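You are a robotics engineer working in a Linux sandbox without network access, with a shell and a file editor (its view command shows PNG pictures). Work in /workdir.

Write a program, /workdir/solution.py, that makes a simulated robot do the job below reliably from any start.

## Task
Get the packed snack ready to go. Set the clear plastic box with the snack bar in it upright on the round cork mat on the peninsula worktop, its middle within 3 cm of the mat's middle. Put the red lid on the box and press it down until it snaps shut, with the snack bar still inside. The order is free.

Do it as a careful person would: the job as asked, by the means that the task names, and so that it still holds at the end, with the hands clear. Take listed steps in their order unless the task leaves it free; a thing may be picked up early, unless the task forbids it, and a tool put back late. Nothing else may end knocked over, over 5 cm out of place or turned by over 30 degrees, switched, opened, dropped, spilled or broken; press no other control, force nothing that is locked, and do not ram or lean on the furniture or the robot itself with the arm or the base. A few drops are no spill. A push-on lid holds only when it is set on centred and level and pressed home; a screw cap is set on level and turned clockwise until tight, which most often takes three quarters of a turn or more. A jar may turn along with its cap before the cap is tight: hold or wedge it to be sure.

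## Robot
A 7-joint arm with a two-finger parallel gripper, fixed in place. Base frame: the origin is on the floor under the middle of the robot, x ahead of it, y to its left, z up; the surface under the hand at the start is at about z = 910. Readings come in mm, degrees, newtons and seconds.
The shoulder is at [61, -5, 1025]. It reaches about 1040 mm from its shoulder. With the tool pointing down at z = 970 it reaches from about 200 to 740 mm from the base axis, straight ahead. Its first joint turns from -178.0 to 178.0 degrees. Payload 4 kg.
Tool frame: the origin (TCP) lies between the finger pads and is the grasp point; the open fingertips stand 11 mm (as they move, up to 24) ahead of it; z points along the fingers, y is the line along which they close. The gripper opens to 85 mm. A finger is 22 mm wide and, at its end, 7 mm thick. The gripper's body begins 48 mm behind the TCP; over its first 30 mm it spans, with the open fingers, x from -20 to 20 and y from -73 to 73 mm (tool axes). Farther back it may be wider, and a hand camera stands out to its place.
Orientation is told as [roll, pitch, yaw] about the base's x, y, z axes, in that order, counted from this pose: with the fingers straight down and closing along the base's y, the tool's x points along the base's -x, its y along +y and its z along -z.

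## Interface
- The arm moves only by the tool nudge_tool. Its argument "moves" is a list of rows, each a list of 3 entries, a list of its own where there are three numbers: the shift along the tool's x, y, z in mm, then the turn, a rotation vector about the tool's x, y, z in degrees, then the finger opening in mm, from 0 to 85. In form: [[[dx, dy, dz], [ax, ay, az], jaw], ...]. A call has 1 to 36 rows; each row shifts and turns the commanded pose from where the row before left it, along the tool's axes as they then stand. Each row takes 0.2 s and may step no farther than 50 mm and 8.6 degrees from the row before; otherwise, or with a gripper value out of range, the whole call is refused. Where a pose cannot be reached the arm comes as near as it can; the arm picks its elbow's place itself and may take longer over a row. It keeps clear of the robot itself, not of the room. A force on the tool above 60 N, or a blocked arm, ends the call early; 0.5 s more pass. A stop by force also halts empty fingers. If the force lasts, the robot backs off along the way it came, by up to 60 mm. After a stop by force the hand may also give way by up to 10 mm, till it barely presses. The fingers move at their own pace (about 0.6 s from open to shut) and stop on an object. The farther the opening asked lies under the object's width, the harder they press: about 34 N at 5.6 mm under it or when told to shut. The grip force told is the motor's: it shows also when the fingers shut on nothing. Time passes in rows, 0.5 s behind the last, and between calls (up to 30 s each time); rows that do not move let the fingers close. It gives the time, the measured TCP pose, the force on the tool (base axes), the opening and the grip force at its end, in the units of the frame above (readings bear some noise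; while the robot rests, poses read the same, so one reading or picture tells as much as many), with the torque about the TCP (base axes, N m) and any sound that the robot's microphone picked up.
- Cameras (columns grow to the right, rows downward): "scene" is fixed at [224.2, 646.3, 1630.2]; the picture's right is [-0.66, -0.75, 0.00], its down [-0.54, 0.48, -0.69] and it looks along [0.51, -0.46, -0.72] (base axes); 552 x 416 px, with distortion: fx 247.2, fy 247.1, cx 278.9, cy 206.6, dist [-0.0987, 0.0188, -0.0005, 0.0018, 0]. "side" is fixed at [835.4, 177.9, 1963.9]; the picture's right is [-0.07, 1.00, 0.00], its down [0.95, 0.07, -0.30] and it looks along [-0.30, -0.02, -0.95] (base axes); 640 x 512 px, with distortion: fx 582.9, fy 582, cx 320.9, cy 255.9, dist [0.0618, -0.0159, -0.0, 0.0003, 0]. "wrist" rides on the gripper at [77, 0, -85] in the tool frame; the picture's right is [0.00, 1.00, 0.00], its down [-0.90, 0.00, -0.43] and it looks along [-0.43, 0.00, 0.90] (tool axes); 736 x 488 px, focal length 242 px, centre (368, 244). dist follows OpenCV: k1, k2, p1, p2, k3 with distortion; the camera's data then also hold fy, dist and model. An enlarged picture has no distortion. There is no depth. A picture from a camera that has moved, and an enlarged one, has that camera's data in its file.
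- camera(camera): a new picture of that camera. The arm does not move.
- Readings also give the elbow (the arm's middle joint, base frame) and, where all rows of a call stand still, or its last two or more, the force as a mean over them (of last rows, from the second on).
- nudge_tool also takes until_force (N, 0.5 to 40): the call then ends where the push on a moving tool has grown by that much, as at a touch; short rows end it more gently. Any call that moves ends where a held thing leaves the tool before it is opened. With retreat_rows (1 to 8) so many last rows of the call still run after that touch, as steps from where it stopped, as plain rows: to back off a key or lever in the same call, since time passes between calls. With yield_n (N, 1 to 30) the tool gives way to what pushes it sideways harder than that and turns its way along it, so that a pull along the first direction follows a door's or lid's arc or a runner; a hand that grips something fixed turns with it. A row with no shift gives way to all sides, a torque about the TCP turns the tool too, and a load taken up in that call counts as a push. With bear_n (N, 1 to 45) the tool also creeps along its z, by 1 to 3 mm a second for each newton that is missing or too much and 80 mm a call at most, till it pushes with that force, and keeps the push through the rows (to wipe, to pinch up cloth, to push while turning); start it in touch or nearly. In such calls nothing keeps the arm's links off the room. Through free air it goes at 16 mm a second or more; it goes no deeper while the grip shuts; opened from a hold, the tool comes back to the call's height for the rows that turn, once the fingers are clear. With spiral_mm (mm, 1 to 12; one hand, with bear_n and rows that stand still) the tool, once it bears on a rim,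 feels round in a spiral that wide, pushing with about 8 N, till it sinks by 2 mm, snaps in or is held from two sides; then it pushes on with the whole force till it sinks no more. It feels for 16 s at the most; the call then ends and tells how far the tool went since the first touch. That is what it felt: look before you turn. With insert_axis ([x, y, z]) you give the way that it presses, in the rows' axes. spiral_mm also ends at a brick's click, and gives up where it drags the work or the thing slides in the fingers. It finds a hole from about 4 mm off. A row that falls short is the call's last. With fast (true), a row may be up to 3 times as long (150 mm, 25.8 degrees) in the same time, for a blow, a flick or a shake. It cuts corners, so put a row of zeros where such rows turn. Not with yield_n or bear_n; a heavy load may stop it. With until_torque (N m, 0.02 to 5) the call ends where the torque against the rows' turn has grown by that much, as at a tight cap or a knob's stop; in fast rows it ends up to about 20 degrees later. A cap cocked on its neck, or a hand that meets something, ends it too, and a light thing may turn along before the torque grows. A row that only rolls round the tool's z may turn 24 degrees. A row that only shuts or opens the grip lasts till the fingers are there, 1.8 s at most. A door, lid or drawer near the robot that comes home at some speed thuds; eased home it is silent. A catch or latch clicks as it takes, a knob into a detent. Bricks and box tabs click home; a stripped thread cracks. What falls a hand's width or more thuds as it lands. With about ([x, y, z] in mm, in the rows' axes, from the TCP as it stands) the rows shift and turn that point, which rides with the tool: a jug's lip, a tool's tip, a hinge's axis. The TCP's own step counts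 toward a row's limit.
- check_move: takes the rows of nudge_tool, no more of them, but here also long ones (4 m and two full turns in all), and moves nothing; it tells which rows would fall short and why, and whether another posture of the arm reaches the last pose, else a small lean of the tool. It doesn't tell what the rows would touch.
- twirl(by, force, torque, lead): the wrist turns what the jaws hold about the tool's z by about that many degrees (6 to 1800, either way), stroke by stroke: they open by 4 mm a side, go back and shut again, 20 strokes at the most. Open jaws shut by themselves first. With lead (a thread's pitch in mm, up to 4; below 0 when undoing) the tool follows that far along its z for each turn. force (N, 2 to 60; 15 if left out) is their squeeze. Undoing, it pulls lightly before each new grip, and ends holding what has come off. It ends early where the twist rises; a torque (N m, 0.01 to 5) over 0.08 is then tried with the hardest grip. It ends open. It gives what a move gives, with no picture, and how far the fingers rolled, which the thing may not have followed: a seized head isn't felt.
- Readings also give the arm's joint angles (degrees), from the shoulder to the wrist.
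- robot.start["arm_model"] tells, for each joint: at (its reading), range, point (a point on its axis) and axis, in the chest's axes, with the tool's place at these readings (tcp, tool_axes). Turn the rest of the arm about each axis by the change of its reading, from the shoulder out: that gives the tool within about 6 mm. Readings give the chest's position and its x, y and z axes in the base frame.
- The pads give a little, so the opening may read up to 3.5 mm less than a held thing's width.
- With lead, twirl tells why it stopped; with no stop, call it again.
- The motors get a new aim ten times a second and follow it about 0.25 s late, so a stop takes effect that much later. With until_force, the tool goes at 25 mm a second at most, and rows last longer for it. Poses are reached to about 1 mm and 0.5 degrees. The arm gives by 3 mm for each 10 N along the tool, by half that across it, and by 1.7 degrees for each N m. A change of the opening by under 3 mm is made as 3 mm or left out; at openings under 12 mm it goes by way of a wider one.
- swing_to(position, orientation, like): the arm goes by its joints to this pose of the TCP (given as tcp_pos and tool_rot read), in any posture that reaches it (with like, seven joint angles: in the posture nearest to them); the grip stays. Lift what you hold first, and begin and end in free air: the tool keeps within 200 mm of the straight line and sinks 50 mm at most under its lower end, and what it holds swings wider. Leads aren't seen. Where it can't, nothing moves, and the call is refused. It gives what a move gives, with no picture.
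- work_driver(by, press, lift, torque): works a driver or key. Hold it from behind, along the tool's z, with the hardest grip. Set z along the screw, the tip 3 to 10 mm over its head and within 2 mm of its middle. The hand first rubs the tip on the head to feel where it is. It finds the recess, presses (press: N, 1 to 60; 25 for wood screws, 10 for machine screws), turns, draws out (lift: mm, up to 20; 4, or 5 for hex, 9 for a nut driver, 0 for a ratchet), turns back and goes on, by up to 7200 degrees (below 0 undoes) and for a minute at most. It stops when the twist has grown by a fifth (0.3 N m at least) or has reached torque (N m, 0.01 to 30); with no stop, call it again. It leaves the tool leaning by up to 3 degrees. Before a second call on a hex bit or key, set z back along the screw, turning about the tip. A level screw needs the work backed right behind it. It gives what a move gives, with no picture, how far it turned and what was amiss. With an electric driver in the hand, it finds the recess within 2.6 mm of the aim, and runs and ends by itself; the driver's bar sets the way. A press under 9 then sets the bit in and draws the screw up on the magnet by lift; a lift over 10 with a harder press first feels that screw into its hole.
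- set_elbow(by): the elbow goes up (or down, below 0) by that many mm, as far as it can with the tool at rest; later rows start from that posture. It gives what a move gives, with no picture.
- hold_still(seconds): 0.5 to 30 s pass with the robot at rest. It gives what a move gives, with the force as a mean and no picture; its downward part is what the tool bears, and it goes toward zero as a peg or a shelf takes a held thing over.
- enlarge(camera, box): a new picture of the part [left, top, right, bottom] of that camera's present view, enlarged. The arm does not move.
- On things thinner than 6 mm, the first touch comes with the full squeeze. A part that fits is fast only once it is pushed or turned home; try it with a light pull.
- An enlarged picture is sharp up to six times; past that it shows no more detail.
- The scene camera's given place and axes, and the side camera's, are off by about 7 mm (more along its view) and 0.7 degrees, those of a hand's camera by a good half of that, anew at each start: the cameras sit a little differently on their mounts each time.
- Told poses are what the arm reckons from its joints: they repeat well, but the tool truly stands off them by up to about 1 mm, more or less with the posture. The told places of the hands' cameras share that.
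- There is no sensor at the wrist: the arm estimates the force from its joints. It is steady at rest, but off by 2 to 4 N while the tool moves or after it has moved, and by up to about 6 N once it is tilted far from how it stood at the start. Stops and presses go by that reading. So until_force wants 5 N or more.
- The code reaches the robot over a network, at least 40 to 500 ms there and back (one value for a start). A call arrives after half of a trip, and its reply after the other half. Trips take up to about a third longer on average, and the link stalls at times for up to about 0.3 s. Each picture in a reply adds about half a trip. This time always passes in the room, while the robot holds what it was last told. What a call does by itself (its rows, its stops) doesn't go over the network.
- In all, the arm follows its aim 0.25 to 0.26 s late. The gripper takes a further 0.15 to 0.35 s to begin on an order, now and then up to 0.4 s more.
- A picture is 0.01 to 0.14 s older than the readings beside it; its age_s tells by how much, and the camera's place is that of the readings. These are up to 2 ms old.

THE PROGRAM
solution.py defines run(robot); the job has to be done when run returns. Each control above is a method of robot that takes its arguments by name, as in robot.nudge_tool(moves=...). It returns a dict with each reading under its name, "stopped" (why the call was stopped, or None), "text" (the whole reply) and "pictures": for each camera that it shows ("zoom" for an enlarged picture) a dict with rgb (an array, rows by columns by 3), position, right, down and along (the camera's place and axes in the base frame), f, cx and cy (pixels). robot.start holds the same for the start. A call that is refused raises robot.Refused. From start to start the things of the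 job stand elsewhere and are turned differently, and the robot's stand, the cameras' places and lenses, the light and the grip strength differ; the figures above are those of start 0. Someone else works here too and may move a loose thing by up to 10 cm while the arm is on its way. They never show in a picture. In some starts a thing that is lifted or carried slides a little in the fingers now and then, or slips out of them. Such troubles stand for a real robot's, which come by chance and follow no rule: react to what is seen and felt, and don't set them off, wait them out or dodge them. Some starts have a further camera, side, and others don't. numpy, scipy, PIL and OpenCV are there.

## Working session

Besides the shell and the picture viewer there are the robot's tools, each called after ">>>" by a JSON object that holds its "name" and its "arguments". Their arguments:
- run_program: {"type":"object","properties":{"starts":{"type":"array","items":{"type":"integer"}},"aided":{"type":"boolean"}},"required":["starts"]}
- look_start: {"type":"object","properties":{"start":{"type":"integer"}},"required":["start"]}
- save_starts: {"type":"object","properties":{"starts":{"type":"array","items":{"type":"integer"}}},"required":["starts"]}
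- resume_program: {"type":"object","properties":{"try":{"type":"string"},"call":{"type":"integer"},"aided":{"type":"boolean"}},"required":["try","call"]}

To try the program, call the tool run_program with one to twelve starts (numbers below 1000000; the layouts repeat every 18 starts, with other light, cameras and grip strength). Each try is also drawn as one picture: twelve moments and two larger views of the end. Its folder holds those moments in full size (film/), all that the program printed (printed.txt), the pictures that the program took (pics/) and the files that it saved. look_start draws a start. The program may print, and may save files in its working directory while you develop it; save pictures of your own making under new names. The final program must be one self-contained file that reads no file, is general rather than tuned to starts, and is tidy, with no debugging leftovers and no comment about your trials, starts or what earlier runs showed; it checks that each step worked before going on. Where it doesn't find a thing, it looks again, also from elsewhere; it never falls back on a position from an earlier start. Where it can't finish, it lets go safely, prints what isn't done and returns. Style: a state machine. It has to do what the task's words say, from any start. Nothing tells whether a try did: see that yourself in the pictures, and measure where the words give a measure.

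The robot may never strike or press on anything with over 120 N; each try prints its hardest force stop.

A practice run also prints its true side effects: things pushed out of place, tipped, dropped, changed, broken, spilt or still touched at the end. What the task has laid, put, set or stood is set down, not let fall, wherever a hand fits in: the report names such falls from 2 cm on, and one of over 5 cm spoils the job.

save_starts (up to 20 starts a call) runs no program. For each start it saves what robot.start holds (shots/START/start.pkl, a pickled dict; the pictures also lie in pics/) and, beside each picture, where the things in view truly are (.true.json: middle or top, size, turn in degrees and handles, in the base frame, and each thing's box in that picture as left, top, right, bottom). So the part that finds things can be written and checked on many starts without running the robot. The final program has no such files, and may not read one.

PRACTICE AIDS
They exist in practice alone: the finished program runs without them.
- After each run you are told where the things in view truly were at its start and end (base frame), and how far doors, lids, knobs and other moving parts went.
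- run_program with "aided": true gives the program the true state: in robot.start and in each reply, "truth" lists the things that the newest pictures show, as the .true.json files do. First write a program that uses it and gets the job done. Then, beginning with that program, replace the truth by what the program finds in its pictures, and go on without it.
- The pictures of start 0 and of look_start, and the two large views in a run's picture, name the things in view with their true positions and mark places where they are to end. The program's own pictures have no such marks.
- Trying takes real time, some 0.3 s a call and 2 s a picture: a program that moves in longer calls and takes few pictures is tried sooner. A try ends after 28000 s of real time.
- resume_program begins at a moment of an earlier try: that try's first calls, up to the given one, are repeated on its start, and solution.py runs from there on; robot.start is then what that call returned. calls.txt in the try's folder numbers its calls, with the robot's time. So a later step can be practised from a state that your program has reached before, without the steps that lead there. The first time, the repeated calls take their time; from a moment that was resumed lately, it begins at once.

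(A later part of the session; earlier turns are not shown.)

>>> {"name": "run_program", "arguments": {"starts": [0,1,3,4,5,6,7,8,9,10,11,12], "aided": true}}

```text
start 0: the program ran to its end; ended at 79 s after 50 calls; force stops 0; side effects: none; picture: runs/015_start0/film.png
truly, at the start (base frame, mm): food box middle [560.0, 473.0, 940.0], turned 90.0 degrees; round place mat middle [594.0, 120.0, 913.0], turned 141.0 degrees; lid middle [560.0, -147.0, 928.0], turned 90.0 degrees
truly, at the end (base frame, mm): food box middle [590.0, 122.0, 946.0], turned 104.0 degrees; round place mat middle [594.0, 120.0, 913.0], turned 141.0 degrees; lid middle [590.0, 122.0, 975.0], turned 104.0 degrees; snack bar middle [590.0, 121.0, 930.0], turned 103.0 degrees; apple middle [800.0, 513.0, 943.0], turned 90.0 degrees
609561752988048 [0.7 1.2 0. ] 0.39391256242261363
   #35 nudge t60.8 [542.1, 109.2, 1030.8] q[ 25  16  16  94  -6  56 -83] w12.8 Fz-1.3    | lid [589.0, 121.0, 1005.0] y104.0 t0 z[996.0, 1013.0]
== seat_lid
   #36 camera ['taken'] 
      fit lid[1] see_held sup 0.99 vis 0.70 -> [ 589.6  120.2 1004.7] yaw -76.1 tilt 0.2
      in hand change [-0.  -0.   0.2] [ 0.2 -0.1 -0.1]
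   #37 nudge t65.4 [542.4, 110.3, 1003.0] q[ 25  16  16  98  -7  49 -82] w12.8 Fz-1.2 stopped in row 20: the force on the tool changed by as much    | food box [590.0, 122.0, 946.0] y104.0 t0 z[916.0, 977.0] | lid [590.0, 121.0, 978.0] y104.0 t1 z[969.0, 988.0] | snack ba [590.0, 121.0, 930.0] y103.0 t0 z[920.0, 941.0]
seat True [-1.   1.  43.5] [ 1.5  0.1 -0.2]
   #38 nudge t66.5 [542.3, 110.3, 1002.9] q[ 25  16  16  98  -7  49 -82] w31.7 Fz-2.5    | lid [590.0, 121.0, 977.0] y104.0 t0 z[968.0, 985.0]
== check_lid
   #39 nudge t68.2 [543.1, 110.7, 1044.7] q[ 25  14  16  93  -6  56 -84] w31.7 Fz-2.3   
   #40 nudge t69.7 [578.0, 180.4, 1108.7] q[ 26  34  16  48  -9  99 -90] w84.8 Fz-1.6   
   #41 camera ['taken'] 
      fit lid[1] check_lid sup 1.00 vis 1.00 -> [590.6 122.1 977.2] yaw -76.4 tilt 0.7
lid on box 1.0 [-1.5  0.8 42.7] [ 0.  -0.7 -0.2]
== press_lid
   #42 nudge t71.8 [591.2, 121.9, 1025.4] q[ 22  34  17  64  -9  84 -89] w0.0 Fz-1.0   
   #43 nudge t74.3 [591.1, 122.8, 1005.3] q[ 22  35  17  67 -10  80 -89] w0.0 Fz-0.8 stopped in row 10: the force on the tool changed by as much    | lid [590.0, 122.0, 977.0] y104.0 t0 z[968.0, 985.0]
   #44 nudge t75.1 [590.9, 122.5, 1005.1] q[ 22  34  17  67 -10  80 -89] w0.0 Fz4.9    | lid [590.0, 121.0, 976.0] y104.0 t0 z[968.0, 985.0]
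press 4 [-2.7  0.7  4.9] [-0.2 -0.3 -0.2] []
   #45 nudge t75.8 [591.1, 122.6, 1004.9] q[ 22  34  17  67 -10  80 -89] w0.0 Fz10.8   
press 8 [-4.2  0.5 10.8] [ 0.  -0.2 -0.4] []
   #46 nudge t76.6 [590.6, 122.6, 1003.6] q[ 22  34  17  68 -10  79 -89] w0.0 Fz15.8  snap  | lid [590.0, 122.0, 975.0] y104.0 t0 z[967.0, 984.0]
press 12 [-4.5  1.7 15.8] [-0.5 -0.2 -1.7] ['snap']
   #47 nudge t77.5 [591.2, 121.7, 1020.0] q[ 22  34  17  65  -9  83 -89] w0.0 Fz-0.9   
== check_lid
   #48 nudge t78.3 [590.2, 121.7, 1044.8] q[ 21  34  17  61  -9  87 -89] w0.0 Fz-1.7   
   #49 nudge t79.2 [582.2, 181.5, 1108.3] q[ 26  35  17  47 -10  99 -96] w85.1 Fz-1.2   
   #50 camera ['taken'] 
      fit lid[1] check_lid sup 1.00 vis 1.00 -> [589.8 121.8 975.6] yaw -76.3 tilt 0.7
lid on box 1.0 [-1.4  0.1 41.1] [ 0.2 -0.7 -0.1]
done

start 1: the program ran to its end; ended at 87 s after 52 calls; force stops 0; side effects: none; picture: runs/015_start1/film.png
truly, at the start (base frame, mm): food box middle [510.0, 396.0, 940.0], turned 90.0 degrees; round place mat middle [673.0, 46.0, 913.0], turned 26.0 degrees; snack bar middle [510.0, 396.0, 924.0], turned 90.0 degrees
truly, at the end (base frame, mm): food box middle [674.0, 50.0, 946.0], turned 96.0 degrees; round place mat middle [673.0, 46.0, 913.0], turned 26.0 degrees; lid middle [674.0, 50.0, 975.0], turned 96.0 degrees; snack bar middle [673.0, 49.0, 930.0], turned 95.0 degrees; apple middle [750.0, 436.0, 943.0], turned 90.0 degrees
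] yaw -84.2 tilt 0.2
      in hand change [ 0.  -0.1  0.2] [ 0.2 -0.1 -0.1]
   #37 nudge t69.0 [625.4, 45.3, 1002.2] q[ 15  26  16  83 -10  56 -81] w12.8 Fz1.7 stopped in row 21: the force on the tool changed by as much    | food box [674.0, 50.0, 946.0] y96.0 t0 z[916.0, 977.0] | lid [674.0, 49.0, 977.0] y96.0 t1 z[968.0, 987.0] | snack ba [673.0, 49.0, 930.0] y95.0 t0 z[920.0, 941.0]
seat True [-1.1  0.8 42.7] [1.5 0.1 0.1]
   #38 nudge t70.3 [625.3, 45.3, 1001.8] q[ 15  26  16  83 -10  56 -81] w32.4 Fz0.3    | lid [674.0, 50.0, 977.0] y96.0 t0 z[968.0, 985.0]
== check_lid
   #39 nudge t72.1 [624.9, 45.7, 1043.5] q[ 15  25  17  78  -9  63 -82] w32.4 Fz-0.3   
   #40 nudge t74.8 [659.5, 108.1, 1108.2] q[ 14  42  13  33  -9 101 -92] w85.2 Fz-1.6   
   #41 camera ['taken'] 
      fit lid[1] check_lid sup 1.00 vis 1.00 -> [673.7  49.7 977.6] yaw -84.5 tilt 1.2
lid on box 0.9954337899543378 [-1.5  0.8 43.1] [ 1.2 -0.3 -0.2]
== press_lid
   #42 nudge t76.5 [673.8, 49.5, 1026.0] q[  9  46  14  42 -10  93 -91] w0.0 Fz0.3   
   #43 nudge t79.3 [673.7, 49.1, 1004.1] q[ 10  46  14  46 -10  89 -90] w0.0 Fz1.1 stopped in row 11: the force on the tool changed by as much   
   #44 nudge t80.2 [673.8, 49.0, 1004.0] q[ 10  45  14  46 -10  89 -90] w0.0 Fz5.3   
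press 4 [-0.8 -0.4  5.3] [ 0.1 -0.1 -0.1] []
   #45 nudge t81.1 [673.9, 49.0, 1003.7] q[ 10  46  14  46 -10  89 -90] w0.0 Fz10.2    | lid [674.0, 50.0, 976.0] y96.0 t0 z[968.0, 985.0]
press 8 [-1.3 -1.2 10.2] [ 0.2 -0.1 -0.4] []
   #46 nudge t82.0 [674.0, 49.1, 1003.5] q[ 10  45  14  47 -10  88 -90] w0.0 Fz15.7   
press 12 [-2.4 -2.  15.7] [ 0.3  0.  -0.6] []
   #47 nudge t82.8 [674.1, 49.2, 1003.4] q[ 10  45  14  47 -10  88 -90] w0.0 Fz21.0    | lid [675.0, 50.0, 976.0] y96.0 t0 z[968.0, 985.0]
press 16 [-4.  -2.1 21. ] [ 0.4  0.1 -0.7] []
   #48 nudge t83.7 [674.0, 49.3, 1002.7] q[ 10  45  14  47 -10  88 -90] w0.0 Fz24.7  snap  | lid [674.0, 50.0, 976.0] y96.0 t0 z[967.0, 984.0]
press 20 [-5.3 -1.9 24.7] [ 0.3  0.2 -1.4] ['snap']
   #49 nudge t85.0 [673.1, 49.0, 1018.6] q[  9  46  14  43 -10  92 -90] w0.0 Fz-0.4    | lid [674.0, 50.0, 975.0] y96.0 t0 z[967.0, 984.0]
== check_lid
   #50 nudge t86.0 [673.7, 49.5, 1045.7] q[  9  46  14  37 -10  98 -91] w0.0 Fz0.3   
   #51 nudge t87.1 [665.5, 108.8, 1108.5] q[ 14  44  14  30 -10 103 -97] w85.2 Fz0.7   
   #52 camera ['taken'] 
      fit lid[1] check_lid sup 1.00 vis 1.00 -> [674.2  49.3 975.8] yaw -84.5 tilt 1.4
lid on box 1.0 [-1.   1.3 41.3] [ 1.2 -0.6 -0.2]
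done

start 3: the program ran to its end; ended at 86 s after 52 calls; force stops 0; side effects: none; picture: runs/015_start3/film.png
truly, at the start (base frame, mm): food box middle [560.0, 465.0, 940.0], turned 90.0 degrees; round place mat middle [618.0, 133.0, 913.0], turned -174.0 degrees; lid middle [560.0, -155.0, 928.0], turned 90.0 degrees
truly, at the end (base frame, mm): food box middle [620.0, 132.0, 946.0], turned 103.0 degrees; round place mat middle [618.0, 133.0, 913.0], turned -174.0 degrees; lid middle [620.0, 132.0, 975.0], turned 103.0 degrees; snack bar middle [620.0, 131.0, 930.0], turned 103.0 degrees; apple middle [800.0, 505.0, 943.0], turned 90.0 degrees
w 21: the force on the tool changed by as much    | food box [620.0, 132.0, 946.0] y103.0 t0 z[916.0, 977.0] | lid [621.0, 132.0, 978.0] y103.0 t1 z[968.0, 988.0] | snack ba [620.0, 132.0, 930.0] y103.0 t0 z[920.0, 941.0]
seat True [-1.3  0.3 43. ] [ 1.5 -0.2 -0.1]
   #38 nudge t70.0 [572.8, 120.5, 1001.8] q[ 23  20  15  93  -9  51 -82] w31.6 Fz-0.3    | food box [619.0, 132.0, 946.0] y103.0 t0 z[916.0, 977.0] | lid [620.0, 132.0, 977.0] y103.0 t0 z[968.0, 985.0] | snack ba [619.0, 131.0, 930.0] y103.0 t0 z[920.0, 941.0]
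== check_lid
   #39 nudge t71.0 [572.8, 120.2, 1044.3] q[ 24  18  16  87  -8  58 -83] w31.6 Fz-0.5   
   #40 nudge t72.7 [606.3, 190.8, 1108.9] q[ 24  40  15  37 -10 104 -92] w85.2 Fz-0.2   
   #41 camera ['taken'] 
      fit lid[1] check_lid sup 1.00 vis 1.00 -> [619.8 132.4 976.7] yaw -76.1 tilt 0.9
lid on box 0.9953703703703703 [-0.9 -0.5 42.2] [-0.2 -0.8 -0.2]
== press_lid
   #42 nudge t74.6 [619.8, 132.2, 1024.4] q[ 20  38  16  56 -10  87 -90] w0.0 Fz1.0   
   #43 nudge t77.2 [619.6, 132.8, 1004.6] q[ 20  39  16  59 -10  83 -89] w0.0 Fz2.7 stopped in row 10: the force on the tool changed by as much   
   #44 nudge t78.1 [619.8, 132.7, 1004.5] q[ 21  39  16  59 -10  83 -89] w0.0 Fz7.2   
press 4 [-4.3  1.2  7.2] [ 0.2 -0.1 -0.1] []
   #45 nudge t78.9 [619.8, 132.7, 1004.3] q[ 21  39  16  60 -10  83 -89] w0.0 Fz12.9    | lid [620.0, 132.0, 976.0] y103.0 t0 z[968.0, 985.0]
press 8 [-6.1  0.8 12.9] [ 0.2 -0.1 -0.3] []
   #46 nudge t79.7 [619.9, 132.6, 1004.1] q[ 21  38  16  60 -10  82 -89] w0.0 Fz18.4   
press 12 [-7.5  0.6 18.4] [ 0.3 -0.2 -0.5] []
   #47 nudge t80.5 [619.8, 132.6, 1004.0] q[ 21  38  16  60 -10  82 -89] w0.0 Fz24.0    | food box [620.0, 132.0, 946.0] y103.0 t0 z[916.0, 977.0]
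press 16 [-8.4  0.6 24. ] [ 0.2 -0.2 -0.6] []
   #48 nudge t81.4 [619.3, 132.4, 1003.1] q[ 21  38  16  60 -10  82 -89] w0.0 Fz26.7  snap  | lid [620.0, 132.0, 975.0] y103.0 t0 z[967.0, 984.0] | snack ba [620.0, 131.0, 930.0] y103.0 t0 z[920.0, 941.0]
press 20 [-9.1  0.2 26.7] [-0.3 -0.4 -1.5] ['snap']
   #49 nudge t83.3 [620.6, 132.9, 1018.5] q[ 20  39  16  56 -10  86 -90] w0.0 Fz1.6   
== check_lid
   #50 nudge t84.1 [620.0, 133.0, 1044.9] q[ 20  38  16  52 -10  90 -90] w0.0 Fz0.1   
   #51 nudge t85.9 [613.0, 190.9, 1108.0] q[ 24  42  16  33 -11 106 -97] w85.2 Fz2.0   
   #52 camera ['taken'] 
      fit lid[1] check_lid sup 1.00 vis 1.00 -> [619.7 132.5 975.5] yaw -76.1 tilt 0.8
lid on box 0.9953051643192489 [-1.1 -0.6 41. ] [-0.3 -0.8 -0.2]
done

start 4: the program ran to its end; ended at 102 s after 53 calls; force stops 0; side effects: none; picture: runs/015_start4/film.png
truly, at the start (base frame, mm): food box middle [748.0, 310.0, 940.0], turned 90.0 degrees; round place mat middle [689.0, -42.0, 913.0], turned -20.0 degrees
truly, at the end (base frame, mm): food box middle [693.0, -42.0, 946.0], turned 86.0 degrees; round place mat middle [689.0, -42.0, 913.0], turned -20.0 degrees; lid middle [693.0, -42.0, 975.0], turned 86.0 degrees; snack bar middle [696.0, -43.0, 930.0], turned 85.0 degrees
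n row 20: the force on the tool changed by as much    | food box [693.0, -42.0, 946.0] y86.0 t0 z[916.0, 977.0] | lid [693.0, -43.0, 978.0] y86.0 t1 z[968.0, 988.0] | snack ba [696.0, -43.0, 930.0] y85.0 t0 z[920.0, 941.0]
seat True [-1.   0.6 41.9] [ 1.2 -0.  -0.2]
   #38 nudge t80.8 [644.6, -41.2, 1001.6] q[  6  29  16  79  -9  58 -83] w31.6 Fz1.4    | lid [693.0, -42.0, 977.0] y86.0 t0 z[968.0, 985.0]
== check_lid
   #39 nudge t82.1 [644.5, -41.4, 1044.2] q[  6  28  16  73  -9  65 -84] w31.6 Fz0.0   
   #40 nudge t84.2 [679.5, 17.4, 1106.1] q[  7  40  16  39 -10  94 -91] w84.8 Fz-0.1   
   #41 camera ['taken'] 
      fit lid[1] check_lid sup 0.97 vis 1.00 -> [693.3 -44.  976. ] yaw -93.9 tilt 2.6
lid on box 0.9719626168224299 [-1.1 -0.7 41.5] [-2.1  1.5  0.1]
== press_lid
   #42 nudge t87.0 [692.8, -44.3, 1024.8] q[  0  50  16  34 -12  97 -91] w0.0 Fz1.6   
   #43 nudge t90.1 [693.4, -44.1, 1003.8] q[  1  49  16  39 -12  92 -90] w0.0 Fz2.0 stopped in row 11: the force on the tool changed by as much   
   #44 nudge t91.2 [694.3, -44.2, 1003.4] q[  1  50  16  38 -12  93 -90] w0.0 Fz5.2   
press 4 [ 0.2 -0.6  5.2] [ 0.9 -0.1 -0.4] []
   #45 nudge t92.4 [694.1, -44.1, 1003.2] q[  1  49  16  39 -12  92 -90] w0.0 Fz10.2    | lid [693.0, -42.0, 976.0] y86.0 t0 z[968.0, 985.0]
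press 8 [ 1.  -0.8 10.2] [ 0.7  0.  -0.6] []
   #46 nudge t93.5 [694.3, -44.1, 1003.1] q[  1  49  16  39 -12  92 -90] w0.0 Fz14.9    | lid [694.0, -42.0, 976.0] y86.0 t0 z[968.0, 985.0]
press 12 [-1.3  0.1 14.9] [ 0.9  0.  -0.7] []
   #47 nudge t94.6 [694.4, -44.2, 1002.9] q[  1  49  16  40 -12  92 -90] w0.0 Fz19.8    | lid [694.0, -43.0, 976.0] y86.0 t0 z[968.0, 985.0]
press 16 [-2.   0.  19.8] [ 1.  -0.1 -0.9] []
   #48 nudge t95.9 [694.3, -44.2, 1003.0] q[  1  49  16  40 -12  91 -90] w0.0 Fz25.2   
press 20 [-2.9  0.  25.2] [ 0.9 -0.1 -0.8] []
   #49 nudge t97.0 [693.7, -44.0, 1002.1] q[  1  49  16  40 -12  91 -90] w0.0 Fz28.4  snap  | lid [693.0, -42.0, 975.0] y86.0 t0 z[967.0, 984.0]
press 24 [-3.6  0.1 28.4] [ 0.3  0.1 -1.7] ['snap']
   #50 nudge t98.5 [694.0, -44.1, 1018.1] q[  0  50  16  34 -12  96 -91] w0.0 Fz0.2   
== check_lid
   #51 nudge t99.7 [694.4, -43.7, 1044.6] q[  0  51  16  27 -13 102 -92] w0.0 Fz-0.2   
   #52 nudge t101.0 [684.7, 17.2, 1106.8] q[  7  41  17  36 -11  96 -96] w85.2 Fz0.6   
   #53 camera ['taken'] 
      fit lid[1] check_lid sup 0.98 vis 1.00 -> [693.7 -44.8 974.2] yaw -93.9 tilt 2.4
lid on box 0.9812206572769953 [-0.3 -0.2 39.7] [-2.1  1.3  0. ]
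done

start 5: the program ran to its end; ended at 85 s after 54 calls; force stops 0; side effects: none; picture: runs/015_start5/film.png
truly, at the start (base frame, mm): food box middle [560.0, 318.0, 940.0], turned 90.0 degrees; round place mat middle [750.0, -82.0, 913.0], turned 100.0 degrees; lid middle [560.0, -302.0, 928.0], turned 90.0 degrees
truly, at the end (base frame, mm): food box middle [755.0, -76.0, 946.0], turned 85.0 degrees; round place mat middle [750.0, -82.0, 913.0], turned 100.0 degrees; lid middle [755.0, -76.0, 975.0], turned 85.0 degrees; snack bar middle [763.0, -76.0, 930.0], turned 85.0 degrees; apple middle [800.0, 358.0, 943.0], turned 90.0 degrees
  44  14  49 -10  79 -84] w32.1 Fz1.9    | food box [755.0, -76.0, 946.0] y85.0 t0 z[916.0, 977.0] | lid [755.0, -76.0, 977.0] y85.0 t0 z[968.0, 985.0] | snack ba [763.0, -76.0, 930.0] y85.0 t0 z[920.0, 941.0]
== check_lid
   #39 nudge t68.7 [707.6, -72.3, 1043.8] q[ -1  44  14  42 -10  87 -85] w32.1 Fz0.3   
   #40 nudge t70.2 [725.3, -14.5, 1104.5] q[  4  40  15  40  -9  85 -91] w85.2 Fz0.0   
   #41 camera ['taken'] 
      fit lid[1] check_lid sup 1.00 vis 1.00 -> [754.9 -77.3 977.4] yaw -95.2 tilt 0.2
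lid on box 0.9953703703703703 [-2.5  0.7 42.9] [-0.1 -0.2  0.7]
== press_lid
   #42 nudge t71.9 [751.1, -77.1, 1025.8] q[ -3  52  14  30 -12  89 -91] w0.0 Fz-1.3   
   #43 nudge t74.7 [751.1, -76.6, 1004.0] q[ -2  51  14  36 -12  84 -90] w0.0 Fz0.1 stopped in row 10: the force on the tool changed by as much   
   #44 nudge t75.5 [751.1, -76.7, 1003.6] q[ -2  51  14  36 -12  83 -90] w0.0 Fz3.6   
press 4 [-0.3  1.5  3.6] [ 0.  -0.1 -0.4] []
   #45 nudge t76.4 [751.2, -76.8, 1003.3] q[ -2  51  14  37 -12  83 -90] w0.0 Fz8.2    | lid [755.0, -76.0, 976.0] y85.0 t0 z[968.0, 985.0]
press 8 [-1.2  1.5  8.2] [ 0.1 -0.2 -0.7] []
   #46 nudge t77.2 [751.3, -76.9, 1003.1] q[ -2  50  14  37 -12  82 -90] w0.0 Fz11.5    | lid [756.0, -76.0, 976.0] y85.0 t0 z[968.0, 985.0]
press 12 [-2.2  1.7 11.5] [ 0.2 -0.3 -0.9] []
   #47 nudge t78.1 [751.3, -76.9, 1003.0] q[ -2  50  14  38 -12  82 -90] w0.0 Fz15.5   
press 16 [-3.2  1.8 15.5] [ 0.2 -0.3 -1. ] []
   #48 nudge t78.9 [751.3, -76.9, 1002.8] q[ -2  50  14  38 -12  81 -90] w0.0 Fz19.8   
press 20 [-4.3  2.  19.8] [ 0.2 -0.3 -1.2] []
   #49 nudge t79.8 [751.2, -77.3, 1002.7] q[ -2  50  14  39 -12  81 -90] w0.0 Fz23.9   
press 24 [-5.9  2.  23.9] [ 0.1 -0.7 -1.3] []
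   #50 nudge t80.6 [750.8, -76.9, 1001.6] q[ -2  50  15  40 -12  80 -90] w0.0 Fz27.5  snap  | lid [755.0, -76.0, 975.0] y85.0 t0 z[967.0, 984.0] | snack ba [763.0, -77.0, 930.0] y85.0 t0 z[920.0, 941.0]
press 28 [-7.4  2.7 27.5] [-0.3 -0.3 -2.4] ['snap']
   #51 nudge t81.8 [751.0, -76.9, 1018.1] q[ -3  51  14  32 -12  87 -91] w0.0 Fz-1.4    | snack ba [763.0, -76.0, 930.0] y85.0 t0 z[920.0, 941.0]
== check_lid
   #52 nudge t82.8 [751.6, -77.5, 1044.1] q[ -3  51  15  28 -12  90 -91] w0.0 Fz0.1   
   #53 nudge t84.3 [730.5, -14.1, 1105.0] q[  5  42  16  38 -10  86 -96] w85.2 Fz-0.4   
   #54 camera ['taken'] 
      fit lid[1] check_lid sup 0.99 vis 1.00 -> [754.8 -77.2 975.8] yaw -95.4 tilt 0.2
lid on box 0.9906542056074766 [-2.6  0.7 41.3] [-0.2  0.1  0.5]
done

start 6: the program ran to its end; ended at 86 s after 51 calls; force stops 0; side effects: none; picture: runs/015_start6/film.png
truly, at the start (base frame, mm): food box middle [536.0, 360.0, 940.0], turned 90.0 degrees; round place mat middle [463.0, 13.0, 913.0], turned 94.0 degrees; snack bar middle [536.0, 360.0, 924.0], turned 90.0 degrees; lid middle [536.0, -260.0, 928.0], turned 90.0 degrees
truly, at the end (base frame, mm): food box middle [454.0, 20.0, 946.0], turned 108.0 degrees; round place mat middle [463.0, 13.0, 913.0], turned 93.0 degrees; lid middle [454.0, 20.0, 975.0], turned 108.0 degrees; snack bar middle [454.0, 19.0, 930.0], turned 107.0 degrees
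-66] w12.7 Fz-0.3    | lid [453.0, 18.0, 1004.0] y107.0 t1 z[994.0, 1014.0]
== seat_lid
   #36 camera ['taken'] 
      fit lid[1] see_held sup 0.98 vis 0.70 -> [ 453.3   17.7 1004.2] yaw -72.5 tilt 0.1
      in hand change [ 0.  -0.   0.2] [0.2 0.  0. ]
   #37 nudge t69.4 [407.2, 5.6, 1002.4] q[ -9  -2  -5 119  -7  47 -65] w12.7 Fz1.2 stopped in row 20: the force on the tool changed by as much    | food box [454.0, 20.0, 946.0] y108.0 t0 z[916.0, 977.0] | lid [454.0, 20.0, 978.0] y108.0 t1 z[968.0, 988.0] | snack ba [454.0, 19.0, 930.0] y107.0 t0 z[920.0, 941.0]
seat True [-0.8  0.7 42.8] [ 1.3 -0.3  0.1]
   #38 nudge t70.6 [407.2, 5.6, 1002.3] q[ -9  -2  -5 119  -7  47 -65] w31.6 Fz-0.2    | lid [454.0, 20.0, 977.0] y108.0 t0 z[968.0, 985.0]
== check_lid
   #39 nudge t72.5 [407.9, 5.9, 1044.2] q[ -9  -4  -5 113  -6  56 -66] w31.6 Fz0.8   
   #40 nudge t74.3 [434.8, 75.3, 1108.6] q[  1  10 -13  85   2  86 -84] w85.3 Fz1.2   
   #41 camera ['taken'] 
      fit lid[1] check_lid sup 1.00 vis 1.00 -> [453.9  20.2 978.2] yaw -72.3 tilt 0.4
lid on box 1.0 [-1.9  0.3 43.7] [-0.  -0.4 -0. ]
== press_lid
   #42 nudge t76.5 [454.0, 20.5, 1026.1] q[ -4  13  -8  95   2  72 -84] w0.0 Fz0.7   
   #43 nudge t79.1 [454.3, 20.4, 1004.5] q[ -4  14  -8  98   2  68 -84] w0.0 Fz1.1 stopped in row 10: the force on the tool changed by as much   
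   #44 nudge t80.1 [454.4, 20.4, 1004.3] q[ -4  14  -8  98   2  67 -84] w0.0 Fz7.7   
press 4 [-0.4  0.2  7.7] [ 0.1  0.  -0.2] []
   #45 nudge t81.0 [454.4, 20.4, 1004.0] q[ -4  14  -8  98   2  67 -84] w0.0 Fz15.6    | lid [454.0, 20.0, 976.0] y108.0 t0 z[968.0, 985.0]
press 8 [-2.1 -0.3 15.6] [ 0.1  0.  -0.5] []
   #46 nudge t81.9 [454.4, 20.5, 1004.2] q[ -4  14  -8  98   2  67 -84] w0.0 Fz21.8    | round pl [463.0, 13.0, 913.0] y93.0 t0 z[910.0, 916.0]
press 12 [-3.6 -0.4 21.8] [ 0.1  0.1 -0.3] []
   #47 nudge t82.8 [454.2, 20.2, 1002.7] q[ -4  14  -8  98   2  67 -84] w0.0 Fz28.0  snap  | lid [454.0, 20.0, 975.0] y108.0 t0 z[967.0, 984.0]
press 16 [-5.7 -0.4 28. ] [-0.1 -0.2 -1.8] ['snap']
   #48 nudge t84.0 [454.4, 20.4, 1019.2] q[ -3  14  -8  96   2  70 -84] w0.0 Fz0.4   
== check_lid
   #49 nudge t84.9 [453.8, 20.3, 1044.6] q[ -3  13  -8  92   2  75 -84] w0.0 Fz1.4   
   #50 nudge t86.0 [442.4, 79.1, 1110.0] q[  3  11 -10  83   2  86 -93] w85.3 Fz1.3   
   #51 camera ['taken'] 
      fit lid[1] check_lid sup 1.00 vis 1.00 -> [453.9  20.  977.1] yaw -72.3 tilt 0.6
lid on box 0.9951690821256038 [-1.6  0.4 42.6] [ 0.2 -0.6 -0. ]
done

start 7: the program ran to its end; ended at 88 s after 51 calls; force stops 0; side effects: none; picture: runs/015_start7/film.png
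truly, at the start (base frame, mm): food box middle [460.0, 369.0, 940.0], turned 90.0 degrees; round place mat middle [610.0, 30.0, 913.0], turned -168.0 degrees; lid middle [460.0, -251.0, 928.0], turned 90.0 degrees
truly, at the end (base frame, mm): food box middle [607.0, 34.0, 946.0], turned 94.0 degrees; round place mat middle [610.0, 30.0, 913.0], turned -168.0 degrees; lid middle [607.0, 34.0, 975.0], turned 94.0 degrees; snack bar middle [607.0, 34.0, 930.0], turned 94.0 degrees; apple middle [700.0, 409.0, 943.0], turned 90.0 degrees
fit lid[1] see_held sup 0.98 vis 0.69 -> [ 606.    34.  1004.3] yaw -86.1 tilt 0.2
      in hand change [-0.   0.   0.2] [ 0.2 -0.  -0. ]
   #37 nudge t71.8 [558.1, 31.2, 1003.7] q[ 21  17  23  97 -10  50 -81] w13.0 Fz0.7 stopped in row 20: the force on the tool changed by as much    | food box [608.0, 34.0, 946.0] y94.0 t0 z[916.0, 977.0] | lid [607.0, 34.0, 980.0] y94.0 t3 z[968.0, 992.0] | snack ba [607.0, 34.0, 930.0] y94.0 t0 z[920.0, 941.0]
seat True [-1.2  0.3 44.1] [ 1.4  0.  -0.1]
   #38 nudge t73.2 [557.8, 31.1, 1002.1] q[ 21  18  23  98 -10  50 -81] w31.7 Fz-0.1    | food box [607.0, 34.0, 946.0] y94.0 t0 z[916.0, 977.0] | lid [607.0, 34.0, 977.0] y94.0 t0 z[968.0, 985.0] | snack ba [606.0, 34.0, 930.0] y94.0 t0 z[920.0, 941.0]
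== check_lid
   #39 nudge t74.3 [558.5, 31.6, 1044.2] q[ 22  16  24  92  -9  57 -82] w31.7 Fz-0.7   
   #40 nudge t76.0 [603.4, 94.9, 1108.9] q[ 18  35  19  46 -11 100 -90] w85.0 Fz-0.8   
   #41 camera ['taken'] 
      fit lid[1] check_lid sup 1.00 vis 1.00 -> [606.3  34.9 977. ] yaw -86.0 tilt 0.5
lid on box 1.0 [-1.5 -1.  42.5] [-0.1 -0.5  0.2]
== press_lid
   #42 nudge t78.2 [606.2, 34.5, 1025.6] q[ 14  34  20  64 -11  84 -88] w0.0 Fz-0.2   
   #43 nudge t80.8 [606.3, 35.1, 1004.9] q[ 14  35  20  66 -12  80 -88] w0.0 Fz0.0 stopped in row 9: the force on the tool changed by as much a  
   #44 nudge t81.7 [606.5, 35.0, 1004.7] q[ 14  35  20  67 -12  80 -88] w0.0 Fz5.1   
press 4 [ 0.1 -0.5  5.1] [ 0.2 -0.1 -0.2] []
   #45 nudge t82.6 [606.7, 34.8, 1004.5] q[ 14  35  20  67 -12  80 -88] w0.0 Fz10.7    | lid [607.0, 34.0, 976.0] y94.0 t0 z[968.0, 985.0] | snack ba [607.0, 34.0, 930.0] y94.0 t0 z[920.0, 941.0]
press 8 [-1.1 -0.6 10.7] [ 0.4 -0.3 -0.4] []
   #46 nudge t83.6 [607.1, 34.8, 1004.4] q[ 14  35  20  67 -12  79 -88] w0.0 Fz17.1   
press 12 [-0.6  0.  17.1] [ 0.8 -0.3 -0.5] []
   #47 nudge t84.5 [606.4, 34.6, 1003.2] q[ 14  35  20  68 -12  79 -88] w0.0 Fz20.4  snap  | lid [607.0, 34.0, 975.0] y94.0 t0 z[967.0, 984.0]
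press 16 [-2.5 -1.1 20.4] [ 0.1 -0.5 -1.7] ['snap']
   #48 nudge t85.8 [606.3, 35.0, 1019.6] q[ 14  35  20  64 -11  83 -88] w0.0 Fz-1.4   
== check_lid
   #49 nudge t86.8 [606.2, 34.4, 1044.8] q[ 13  34  20  61 -11  87 -89] w0.0 Fz-0.9   
   #50 nudge t87.9 [608.6, 94.9, 1108.3] q[ 18  36  20  46 -12 100 -96] w85.3 Fz0.1   
   #51 camera ['taken'] 
      fit lid[1] check_lid sup 1.00 vis 1.00 -> [606.7  34.4 976.5] yaw -86.1 tilt 0.9
lid on box 0.9952830188679245 [-0.9 -0.6 42. ] [ 0.2 -0.9  0.2]
done

start 8: the program ran to its end; ended at 83 s after 50 calls; force stops 0; side effects: none; picture: runs/015_start8/film.png
truly, at the start (base frame, mm): food box middle [577.0, 260.0, 940.0], turned 90.0 degrees; round place mat middle [661.0, -80.0, 913.0], turned -119.0 degrees; snack bar middle [577.0, 260.0, 924.0], turned 90.0 degrees
truly, at the end (base frame, mm): food box middle [654.0, -77.0, 946.0], turned 82.0 degrees; round place mat middle [661.0, -80.0, 913.0], turned -119.0 degrees; lid middle [654.0, -77.0, 975.0], turned 82.0 degrees; snack bar middle [654.0, -77.0, 930.0], turned 82.0 degrees; apple middle [817.0, 300.0, 943.0], turned 90.0 degrees
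14.0]
== seat_lid
   #36 camera ['taken']  | lid [653.0, -79.0, 1005.0] y83.0 t1 z[996.0, 1014.0]
      fit lid[1] see_held sup 0.99 vis 0.67 -> [ 652.8  -78.5 1004.2] yaw -97.2 tilt 0.1
      in hand change [ 0.  -0.1  0.2] [ 0.2 -0.  -0. ]
   #37 nudge t68.0 [605.8, -71.0, 1001.8] q[  4  24  17  88 -10  53 -82] w13.1 Fz1.6 stopped in row 21: the force on the tool changed by as much    | food box [654.0, -77.0, 946.0] y82.0 t0 z[916.0, 977.0] | lid [655.0, -78.0, 977.0] y82.0 t1 z[968.0, 986.0] | snack ba [654.0, -77.0, 931.0] y82.0 t0 z[920.0, 941.0]
seat True [-1.1  0.8 42.4] [ 1.6  0.1 -0.1]
   #38 nudge t69.5 [605.6, -71.4, 1000.6] q[  4  24  17  88 -10  53 -82] w31.9 Fz-0.3    | lid [654.0, -77.0, 977.0] y82.0 t0 z[968.0, 985.0] | snack ba [653.0, -77.0, 930.0] y82.0 t0 z[920.0, 941.0]
== check_lid
   #39 nudge t70.5 [604.9, -71.3, 1044.7] q[  4  22  18  82  -9  61 -83] w31.9 Fz-0.7   
   #40 nudge t72.0 [654.0, -17.1, 1106.5] q[  4  39  17  39 -11  99 -91] w85.1 Fz-1.0   
   #41 camera ['taken'] 
      fit lid[1] check_lid sup 1.00 vis 1.00 -> [653.8 -77.7 978.1] yaw -97.7 tilt 1.2
lid on box 0.995260663507109 [-0.6  0.6 43.6] [ 1.  -0.7 -0.3]
== press_lid
   #42 nudge t74.0 [653.5, -77.6, 1026.3] q[  0  43  18  48 -12  91 -90] w0.0 Fz-0.8   
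   #43 nudge t76.5 [653.6, -77.6, 1004.6] q[  0  43  18  52 -12  87 -89] w0.0 Fz1.1 stopped in row 9: the force on the tool changed by as much a  
   #44 nudge t77.4 [653.8, -77.8, 1004.4] q[  0  43  18  52 -12  87 -89] w0.0 Fz5.7    | lid [654.0, -77.0, 976.0] y82.0 t0 z[968.0, 985.0]
press 4 [-1.3  0.3  5.7] [ 0.2 -0.2 -0.2] []
   #45 nudge t78.2 [653.9, -77.8, 1004.1] q[  0  43  18  52 -12  86 -89] w0.0 Fz11.0    | lid [654.0, -78.0, 976.0] y82.0 t0 z[968.0, 985.0]
press 8 [-3.2  0.6 11. ] [ 0.3 -0.2 -0.5] []
   #46 nudge t79.0 [653.7, -77.8, 1003.1] q[  0  43  18  52 -12  86 -89] w0.0 Fz15.4  snap  | lid [654.0, -77.0, 975.0] y82.0 t0 z[967.0, 984.0] | snack ba [654.0, -77.0, 930.0] y82.0 t0 z[920.0, 941.0]
press 12 [-4.8  1.  15.4] [ 0.1 -0.2 -1.5] ['snap']
   #47 nudge t80.1 [653.5, -78.5, 1019.8] q[ -1  43  18  49 -12  90 -90] w0.0 Fz0.1   
== check_lid
   #48 nudge t80.9 [653.4, -77.9, 1044.5] q[ -1  43  18  44 -12  94 -90] w0.0 Fz-0.1   
   #49 nudge t82.5 [659.1, -18.8, 1109.9] q[  4  40  18  37 -12  99 -97] w85.1 Fz0.2   
   #50 camera ['taken'] 
      fit lid[1] check_lid sup 1.00 vis 1.00 -> [653.8 -77.4 977.4] yaw -97.7 tilt 1.6
lid on box 0.9951456310679612 [-0.8  0.7 42.9] [ 1.3 -0.9 -0.3]
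done

start 9: the program ran to its end; ended at 81 s after 50 calls; force stops 0; side effects: none; picture: runs/015_start9/film.png
truly, at the start (base frame, mm): food box middle [510.0, 505.0, 940.0], turned 90.0 degrees; round place mat middle [599.0, 154.0, 913.0], turned -81.0 degrees; snack bar middle [510.0, 505.0, 924.0], turned 90.0 degrees
truly, at the end (base frame, mm): food box middle [592.0, 155.0, 946.0], turned 106.0 degrees; round place mat middle [599.0, 154.0, 913.0], turned -81.0 degrees; lid middle [592.0, 155.0, 975.0], turned 107.0 degrees; snack bar middle [599.0, 157.0, 930.0], turned 105.0 degrees; apple middle [750.0, 545.0, 943.0], turned 90.0 degrees

   #35 nudge t61.3 [544.9, 140.0, 1030.2] q[ 31  17  20  92  -8  56 -83] w13.3 Fz-0.7    | lid [592.0, 154.0, 1004.0] y106.0 t0 z[996.0, 1013.0]
== seat_lid
   #36 camera ['taken']  | lid [592.0, 154.0, 1005.0] y106.0 t0 z[996.0, 1013.0]
      fit lid[1] see_held sup 0.98 vis 0.68 -> [ 592.2  152.5 1004.1] yaw -73.7 tilt 0.2
      in hand change [-0.1  0.   0.1] [ 0.1 -0.   0. ]
   #37 nudge t66.3 [543.8, 141.7, 1002.7] q[ 31  18  19  97  -8  49 -83] w12.9 Fz2.2 stopped in row 20: the force on the tool changed by as much    | food box [592.0, 155.0, 946.0] y106.0 t0 z[916.0, 977.0] | lid [592.0, 155.0, 978.0] y106.0 t1 z[968.0, 988.0] | snack ba [599.0, 157.0, 930.0] y105.0 t0 z[920.0, 941.0]
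seat True [-1.5  0.2 43. ] [ 1.3 -0.1  0.2]
   #38 nudge t67.6 [543.7, 141.7, 1002.5] q[ 31  18  19  97  -8  49 -83] w31.6 Fz1.0    | lid [591.0, 155.0, 977.0] y107.0 t0 z[968.0, 985.0]
== check_lid
   #39 nudge t68.7 [543.5, 141.4, 1044.7] q[ 32  15  20  92  -7  56 -84] w31.6 Fz-2.6   
   #40 nudge t70.2 [575.5, 211.9, 1108.9] q[ 28  36  14  45  -9 100 -91] w85.0 Fz-1.6   
   #41 camera ['taken'] 
      fit lid[1] check_lid sup 1.00 vis 1.00 -> [590.8 155.  977.7] yaw -73.6 tilt 1.1
lid on box 1.0 [-1.9 -0.8 43.3] [-0.1 -1.   0.3]
== press_lid
   #42 nudge t72.3 [590.7, 154.8, 1026.5] q[ 24  35  16  62  -9  84 -90] w0.0 Fz-0.7   
   #43 nudge t74.9 [590.9, 154.9, 1005.1] q[ 24  36  16  65  -9  81 -90] w0.0 Fz2.9 stopped in row 9: the force on the tool changed by as much a  
   #44 nudge t75.8 [591.0, 154.9, 1004.9] q[ 24  35  16  65  -9  80 -90] w0.0 Fz7.6    | lid [591.0, 155.0, 976.0] y107.0 t0 z[968.0, 985.0]
press 4 [2.  1.7 7.6] [ 0.1  0.  -0.2] []
   #45 nudge t76.7 [591.3, 155.0, 1004.7] q[ 24  35  16  65  -9  80 -90] w0.0 Fz13.3    | lid [592.0, 155.0, 976.0] y107.0 t0 z[968.0, 985.0]
press 8 [ 1.2  1.4 13.3] [ 0.4  0.1 -0.4] []
   #46 nudge t77.6 [591.1, 154.9, 1003.5] q[ 24  35  16  66  -9  79 -90] w0.0 Fz15.6  snap  | lid [592.0, 155.0, 975.0] y107.0 t0 z[967.0, 984.0]
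press 12 [ 0.4  1.4 15.6] [ 0.2  0.  -1.6] ['snap']
   #47 nudge t78.7 [590.8, 155.0, 1019.5] q[ 24  35  16  63  -9  83 -90] w0.0 Fz-1.5   
== check_lid
   #48 nudge t79.6 [590.6, 154.5, 1045.1] q[ 24  35  16  59  -9  87 -90] w0.0 Fz-0.2   
   #49 nudge t80.7 [580.6, 214.0, 1109.1] q[ 28  37  16  43 -10 101 -97] w84.6 Fz0.1   
   #50 camera ['taken'] 
      fit lid[1] check_lid sup 1.00 vis 1.00 -> [591.3 155.  975.6] yaw -73.5 tilt 0.8
lid on box 1.0 [-1.8 -0.3 41.1] [-0.  -0.8  0.3]
done

start 10: the program ran to its end; ended at 213 s after 114 calls; force stops 0; side effects: none; picture: runs/015_start10/film.png
truly, at the start (base frame, mm): food box middle [460.0, 499.0, 940.0], turned 90.0 degrees; round place mat middle [504.0, 142.0, 913.0], turned 111.0 degrees; snack bar middle [460.0, 499.0, 924.0], turned 90.0 degrees; lid middle [460.0, -122.0, 928.0], turned 90.0 degrees
truly, at the end (base frame, mm): food box middle [508.0, 144.0, 946.0], turned 108.0 degrees; round place mat middle [504.0, 144.0, 913.0], turned 111.0 degrees; snack bar middle [506.0, 143.0, 930.0], turned 108.0 degrees; lid middle [430.0, -61.0, 931.0], turned 107.0 degrees
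 [437.5 -67.7 928.2] yaw -74.2 tilt 6.7
   #97 nudge t185.3 [388.5, -80.5, 966.4] q[-16   0   8 126 -18  41 -38] w44.4 Fz1.2   
   #98 nudge t187.8 [389.3, -79.7, 949.6] q[-16   2   8 128 -19  37 -36] w44.4 Fz2.6 stopped in row 9: the force on the tool changed by as much a  
lid felt 912.7466607318916 seen 909.849289646162
   #99 nudge t188.7 [388.4, -79.8, 956.8] q[-16   1   9 127 -19  40 -36] w44.4 Fz-0.2   
   #100 nudge t190.0 [388.5, -79.7, 956.5] q[-16   1   9 127 -19  40 -36] w12.8 Fz-0.2    | lid [435.0, -63.0, 933.0] y106.0 t4 z[919.0, 947.0]
   #101 nudge t191.3 [388.5, -79.6, 983.9] q[-16  -1   8 123 -16  45 -40] w3.6 Fz0.7    | lid [430.0, -62.0, 931.0] y107.0 t2 z[920.0, 943.0]
== bring_lid
   #102 camera ['taken']  | lid [430.0, -61.0, 931.0] y107.0 t2 z[920.0, 943.0]
      fit lid[1] see_held sup 0.84 vis 0.62 -> [429.8 -61.9 945.6] yaw -72.6 tilt 17.0
      in hand change [ -6.4 -11.  -11.5] [-16.8   2.4   2. ]
bring_lid: there is no way for the lid to the box
   #103 nudge t192.2 [388.5, -79.6, 983.5] q[-16  -1   8 123 -16  45 -40] w0.0 Fz0.6 stopped in row 1: the held thing left the tool; the commande  
   #104 nudge t193.7 [388.5, -79.6, 983.5] q[-16  -1   8 123 -16  45 -40] w36.0 Fz0.5   
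   #105 nudge t195.0 [387.4, -79.6, 1045.3] q[-16  -6   8 115 -13  57 -45] w36.0 Fz-0.1   
== survey
   #106 nudge t196.7 [387.4, -79.6, 1045.4] q[-16  -6   8 115 -13  57 -45] w85.2 Fz0.0   
   #107 swing t199.8 [440.1, 60.5, 1279.7] q[ 4 -3 -8 70  4 91 -2] w85.2 Fz0.3   
   #108 camera ['taken'] 
      fit mat[1] search sup 0.91 vis 0.93 -> [502.2 141.  911. ] yaw 1.5 tilt 0.0
      fit lid[1] search sup 1.00 vis 0.90 -> [428.7 -64.  930.2] yaw 107.6 tilt 0.0
      fit box[1] search sup 1.00 vis 1.00 -> [506.4 141.7 949.2] yaw 108.2 tilt 0.0
== measure_box
   #109 nudge t205.0 [486.6, 198.0, 1075.9] q[ 20  22  -7  73   2  85 -99] w85.2 Fz-1.0   
   #110 camera ['taken'] 
   #111 nudge t208.6 [448.8, 122.6, 1136.0] q[  2  14 -21  75   5  92  -4] w85.2 Fz0.1   
   #112 camera ['taken'] 
   #113 nudge t212.3 [524.6, 84.2, 1076.1] q[-12  27 -38  72  16  87  85] w85.2 Fz1.3   
   #114 camera ['taken'] 
      fit box[1] measure_box sup 1.00 vis 1.00 -> [507.9 143.4 946.3] yaw 108.3 tilt 0.0
      fit box[3] calibrate sup 1.00 vis 1.00 -> [507.9 143.3 946.5] yaw 108.2 tilt 0.0
      mount [-2.   0.6 -8.7] [-0.7  0.7  0.3]
      fit mat[3] measure_box sup 0.62 vis 0.61 -> [504.5 142.7 913. ] yaw -0.5 tilt 0.0
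measure_box: the mat is not where it was
not done

start 11: the program ran to its end; ended at 81 s after 50 calls; force stops 0; side effects: none; picture: runs/015_start11/film.png
truly, at the start (base frame, mm): food box middle [460.0, 351.0, 940.0], turned 90.0 degrees; round place mat middle [626.0, -54.0, 913.0], turned 87.0 degrees; lid middle [460.0, -269.0, 928.0], turned 90.0 degrees
truly, at the end (base frame, mm): food box middle [623.0, -58.0, 946.0], turned 85.0 degrees; round place mat middle [626.0, -54.0, 913.0], turned 87.0 degrees; lid middle [623.0, -58.0, 975.0], turned 85.0 degrees; snack bar middle [622.0, -58.0, 930.0], turned 85.0 degrees; apple middle [700.0, 391.0, 943.0], turned 90.0 degrees
.0 t0 z[997.0, 1015.0]
== seat_lid
   #36 camera ['taken']  | lid [623.0, -58.0, 1006.0] y85.0 t0 z[997.0, 1015.0]
      fit lid[1] see_held sup 0.98 vis 0.69 -> [ 623.   -57.8 1006.2] yaw -94.7 tilt 0.4
      in hand change [-0.1 -0.1  0.2] [ 0.2 -0.2 -0.1]
   #37 nudge t65.7 [574.9, -52.7, 1003.3] q[  7  19  18  95  -9  50 -82] w12.8 Fz3.9 stopped in row 20: the force on the tool changed by as much    | food box [623.0, -58.0, 946.0] y85.0 t0 z[916.0, 977.0] | lid [624.0, -58.0, 978.0] y85.0 t2 z[968.0, 988.0] | snack ba [623.0, -58.0, 931.0] y85.0 t0 z[920.0, 941.0]
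seat True [-1.5  0.8 44. ] [ 1.7 -0.  -0.1]
   #38 nudge t66.9 [574.6, -53.0, 1002.5] q[  7  19  18  95  -9  50 -82] w32.4 Fz0.9    | food box [622.0, -58.0, 946.0] y85.0 t0 z[916.0, 977.0] | lid [623.0, -58.0, 977.0] y85.0 t0 z[968.0, 985.0] | snack ba [622.0, -58.0, 930.0] y85.0 t0 z[920.0, 941.0]
== check_lid
   #39 nudge t68.7 [574.8, -53.7, 1044.0] q[  8  17  19  90  -8  57 -83] w32.4 Fz-0.5   
   #40 nudge t70.7 [630.8, 1.4, 1108.5] q[  6  39  18  39 -11 103 -90] w85.2 Fz2.7   
   #41 camera ['taken'] 
      fit lid[1] check_lid sup 1.00 vis 1.00 -> [622.9 -57.2 977.6] yaw -95.1 tilt 0.8
lid on box 1.0 [-1.7 -1.1 43.1] [-0.3 -0.8 -0.1]
== press_lid
   #42 nudge t72.7 [623.3, -56.8, 1024.9] q[  3  38  19  58 -12  86 -88] w0.0 Fz0.9   
   #43 nudge t75.1 [623.3, -56.9, 1005.1] q[  3  38  19  62 -11  82 -88] w0.0 Fz2.2 stopped in row 9: the force on the tool changed by as much a  
   #44 nudge t76.0 [623.3, -57.0, 1004.9] q[  3  38  19  62 -12  82 -88] w0.0 Fz7.2    | lid [623.0, -58.0, 976.0] y85.0 t0 z[968.0, 985.0]
press 4 [-1.4  0.3  7.2] [ 0.  -0.1 -0.2] []
   #45 nudge t76.8 [623.3, -57.1, 1004.7] q[  3  37  19  62 -12  82 -88] w0.0 Fz13.0   
press 8 [-2.   0.6 13. ] [ 0.  -0.2 -0.4] []
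   #46 nudge t77.6 [623.1, -57.0, 1004.0] q[  3  37  19  62 -12  82 -88] w0.0 Fz17.0  snap  | food box [623.0, -58.0, 946.0] y85.0 t0 z[916.0, 977.0] | lid [623.0, -58.0, 975.0] y85.0 t0 z[967.0, 984.0]
press 12 [-3.4  0.3 17. ] [-0.2 -0.1 -1.1] ['snap']
   #47 nudge t78.6 [623.4, -57.5, 1019.8] q[  3  37  19  59 -11  85 -88] w0.0 Fz1.5   
== check_lid
   #48 nudge t79.4 [623.7, -57.1, 1045.3] q[  3  37  19  55 -11  89 -88] w0.0 Fz0.1   
   #49 nudge t80.9 [634.2, 1.3, 1109.4] q[  6  40  19  38 -12 104 -96] w85.2 Fz0.2   
   #50 camera ['taken'] 
      fit lid[1] check_lid sup 1.00 vis 1.00 -> [622.7 -57.1 976.6] yaw -95.1 tilt 0.8
lid on box 0.9953917050691244 [-1.8 -1.2 42.1] [ 0.2 -0.7 -0.1]
done

start 12: the program ran to its end; ended at 161 s after 86 calls; force stops 0; side effects: none; picture: runs/015_start12/film.png
truly, at the start (base frame, mm): food box middle [460.0, 492.0, 940.0], turned 90.0 degrees; round place mat middle [530.0, 138.0, 913.0], turned -114.0 degrees; lid middle [460.0, -128.0, 928.0], turned 90.0 degrees
truly, at the end (base frame, mm): food box middle [529.0, 144.0, 946.0], turned 106.0 degrees; round place mat middle [530.0, 139.0, 913.0], turned -114.0 degrees; lid middle [454.0, -122.0, 928.0], turned 96.0 degrees; snack bar middle [528.0, 143.0, 930.0], turned 107.0 degrees
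5 Fz-0.3   
   #80 camera ['taken'] 
      fit lid[1] pick_lid sup 0.87 vis 0.90 -> [ 461.8 -119.3  926.6] yaw -81.2 tilt 6.0
   #81 nudge t153.2 [410.8, -127.8, 965.5] q[  7   5  39 122 -22  43 -34] w43.5 Fz1.9   
   #82 nudge t156.1 [410.6, -127.8, 946.6] q[  9   8  43 124 -28  40 -28] w44.0 Fz1.2 stopped in row 11: the force on the tool changed by as much    | lid [458.0, -119.0, 928.0] y98.0 t0 z[920.0, 937.0]
lid felt 909.5875858980751 seen 908.2008247095453
   #83 nudge t157.1 [409.4, -126.5, 954.2] q[ 10   7  43 123 -25  41 -31] w43.5 Fz-1.4   
   #84 nudge t158.6 [409.4, -126.5, 954.0] q[ 10   7  43 123 -25  41 -31] w13.2 Fz-1.5    | round pl [530.0, 139.0, 913.0] y-114.0 t0 z[910.0, 916.0] | lid [459.0, -118.0, 930.0] y99.0 t2 z[919.0, 940.0]
   #85 nudge t160.1 [409.8, -126.0, 979.5] q[ 12   4  43 120 -20  45 -37] w0.0 Fz0.0 stopped in row 2: the held thing left the tool; the commande   | lid [454.0, -122.0, 928.0] y96.0 t0 z[920.0, 937.0]
pick_lid: stopped in row 2: the held thing left the tool; the commanded pose is now the measured one
   #86 nudge t160.9 [409.3, -126.0, 997.3] q[ 12   2  43 118 -17  48 -41] w0.0 Fz-0.2 stopped in row 1: the held thing left the tool; the commande  
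Traceback (most recent call last):
  File "solution.py", line 618, in run
    state = state()
  File "solution.py", line 902, in g
    print('==', name); return f(self, *a, **k)
                              ~^^^^^^^^^^^^^^^
  File "solution.py", line 799, in pick_lid
    self.arm.move(tool.raised(CARRY), step=13)
    ~~~~~~~~~~~~~^^^^^^^^^^^^^^^^^^^^^^^^^^^^^
  File "solution.py", line 220, in move
    raise Setback(stopped)
<run_path>.Setback: stopped in row 2: the held thing left the tool; the commanded pose is now the measured one

During handling of the above exception, another exception occurred:

Traceback (most recent call last):
  File "solution.py", line 915, in run
    try: _job.run()
         ~~~~~~~~^^
  File "solution.py", line 622, in run
    self.let_go()
    ~~~~~~~~~~~^^
  File "solution.py", line 648, in let_go
    self.rise()
    ~~~~~~~~~^^
  File "solution.py", line 630, in rise
    self.arm.move(self.arm.within_reach(self.arm.aim.at_height(self.worktop + CRUISE)), step=30)
    ~~~~~~~~~~~~~^^^^^^^^^^^^^^^^^^^^^^^^^^^^^^^^^^^^^^^^^^^^^^^^^^^^^^^^^^^^^^^^^^^^^^^^^^^^^^^
  File "solution.py", line 220, in move
    raise Setback(stopped)
<run_path>.Setback: stopped in row 1: the held thing left the tool; the commanded pose is now the measured one
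```

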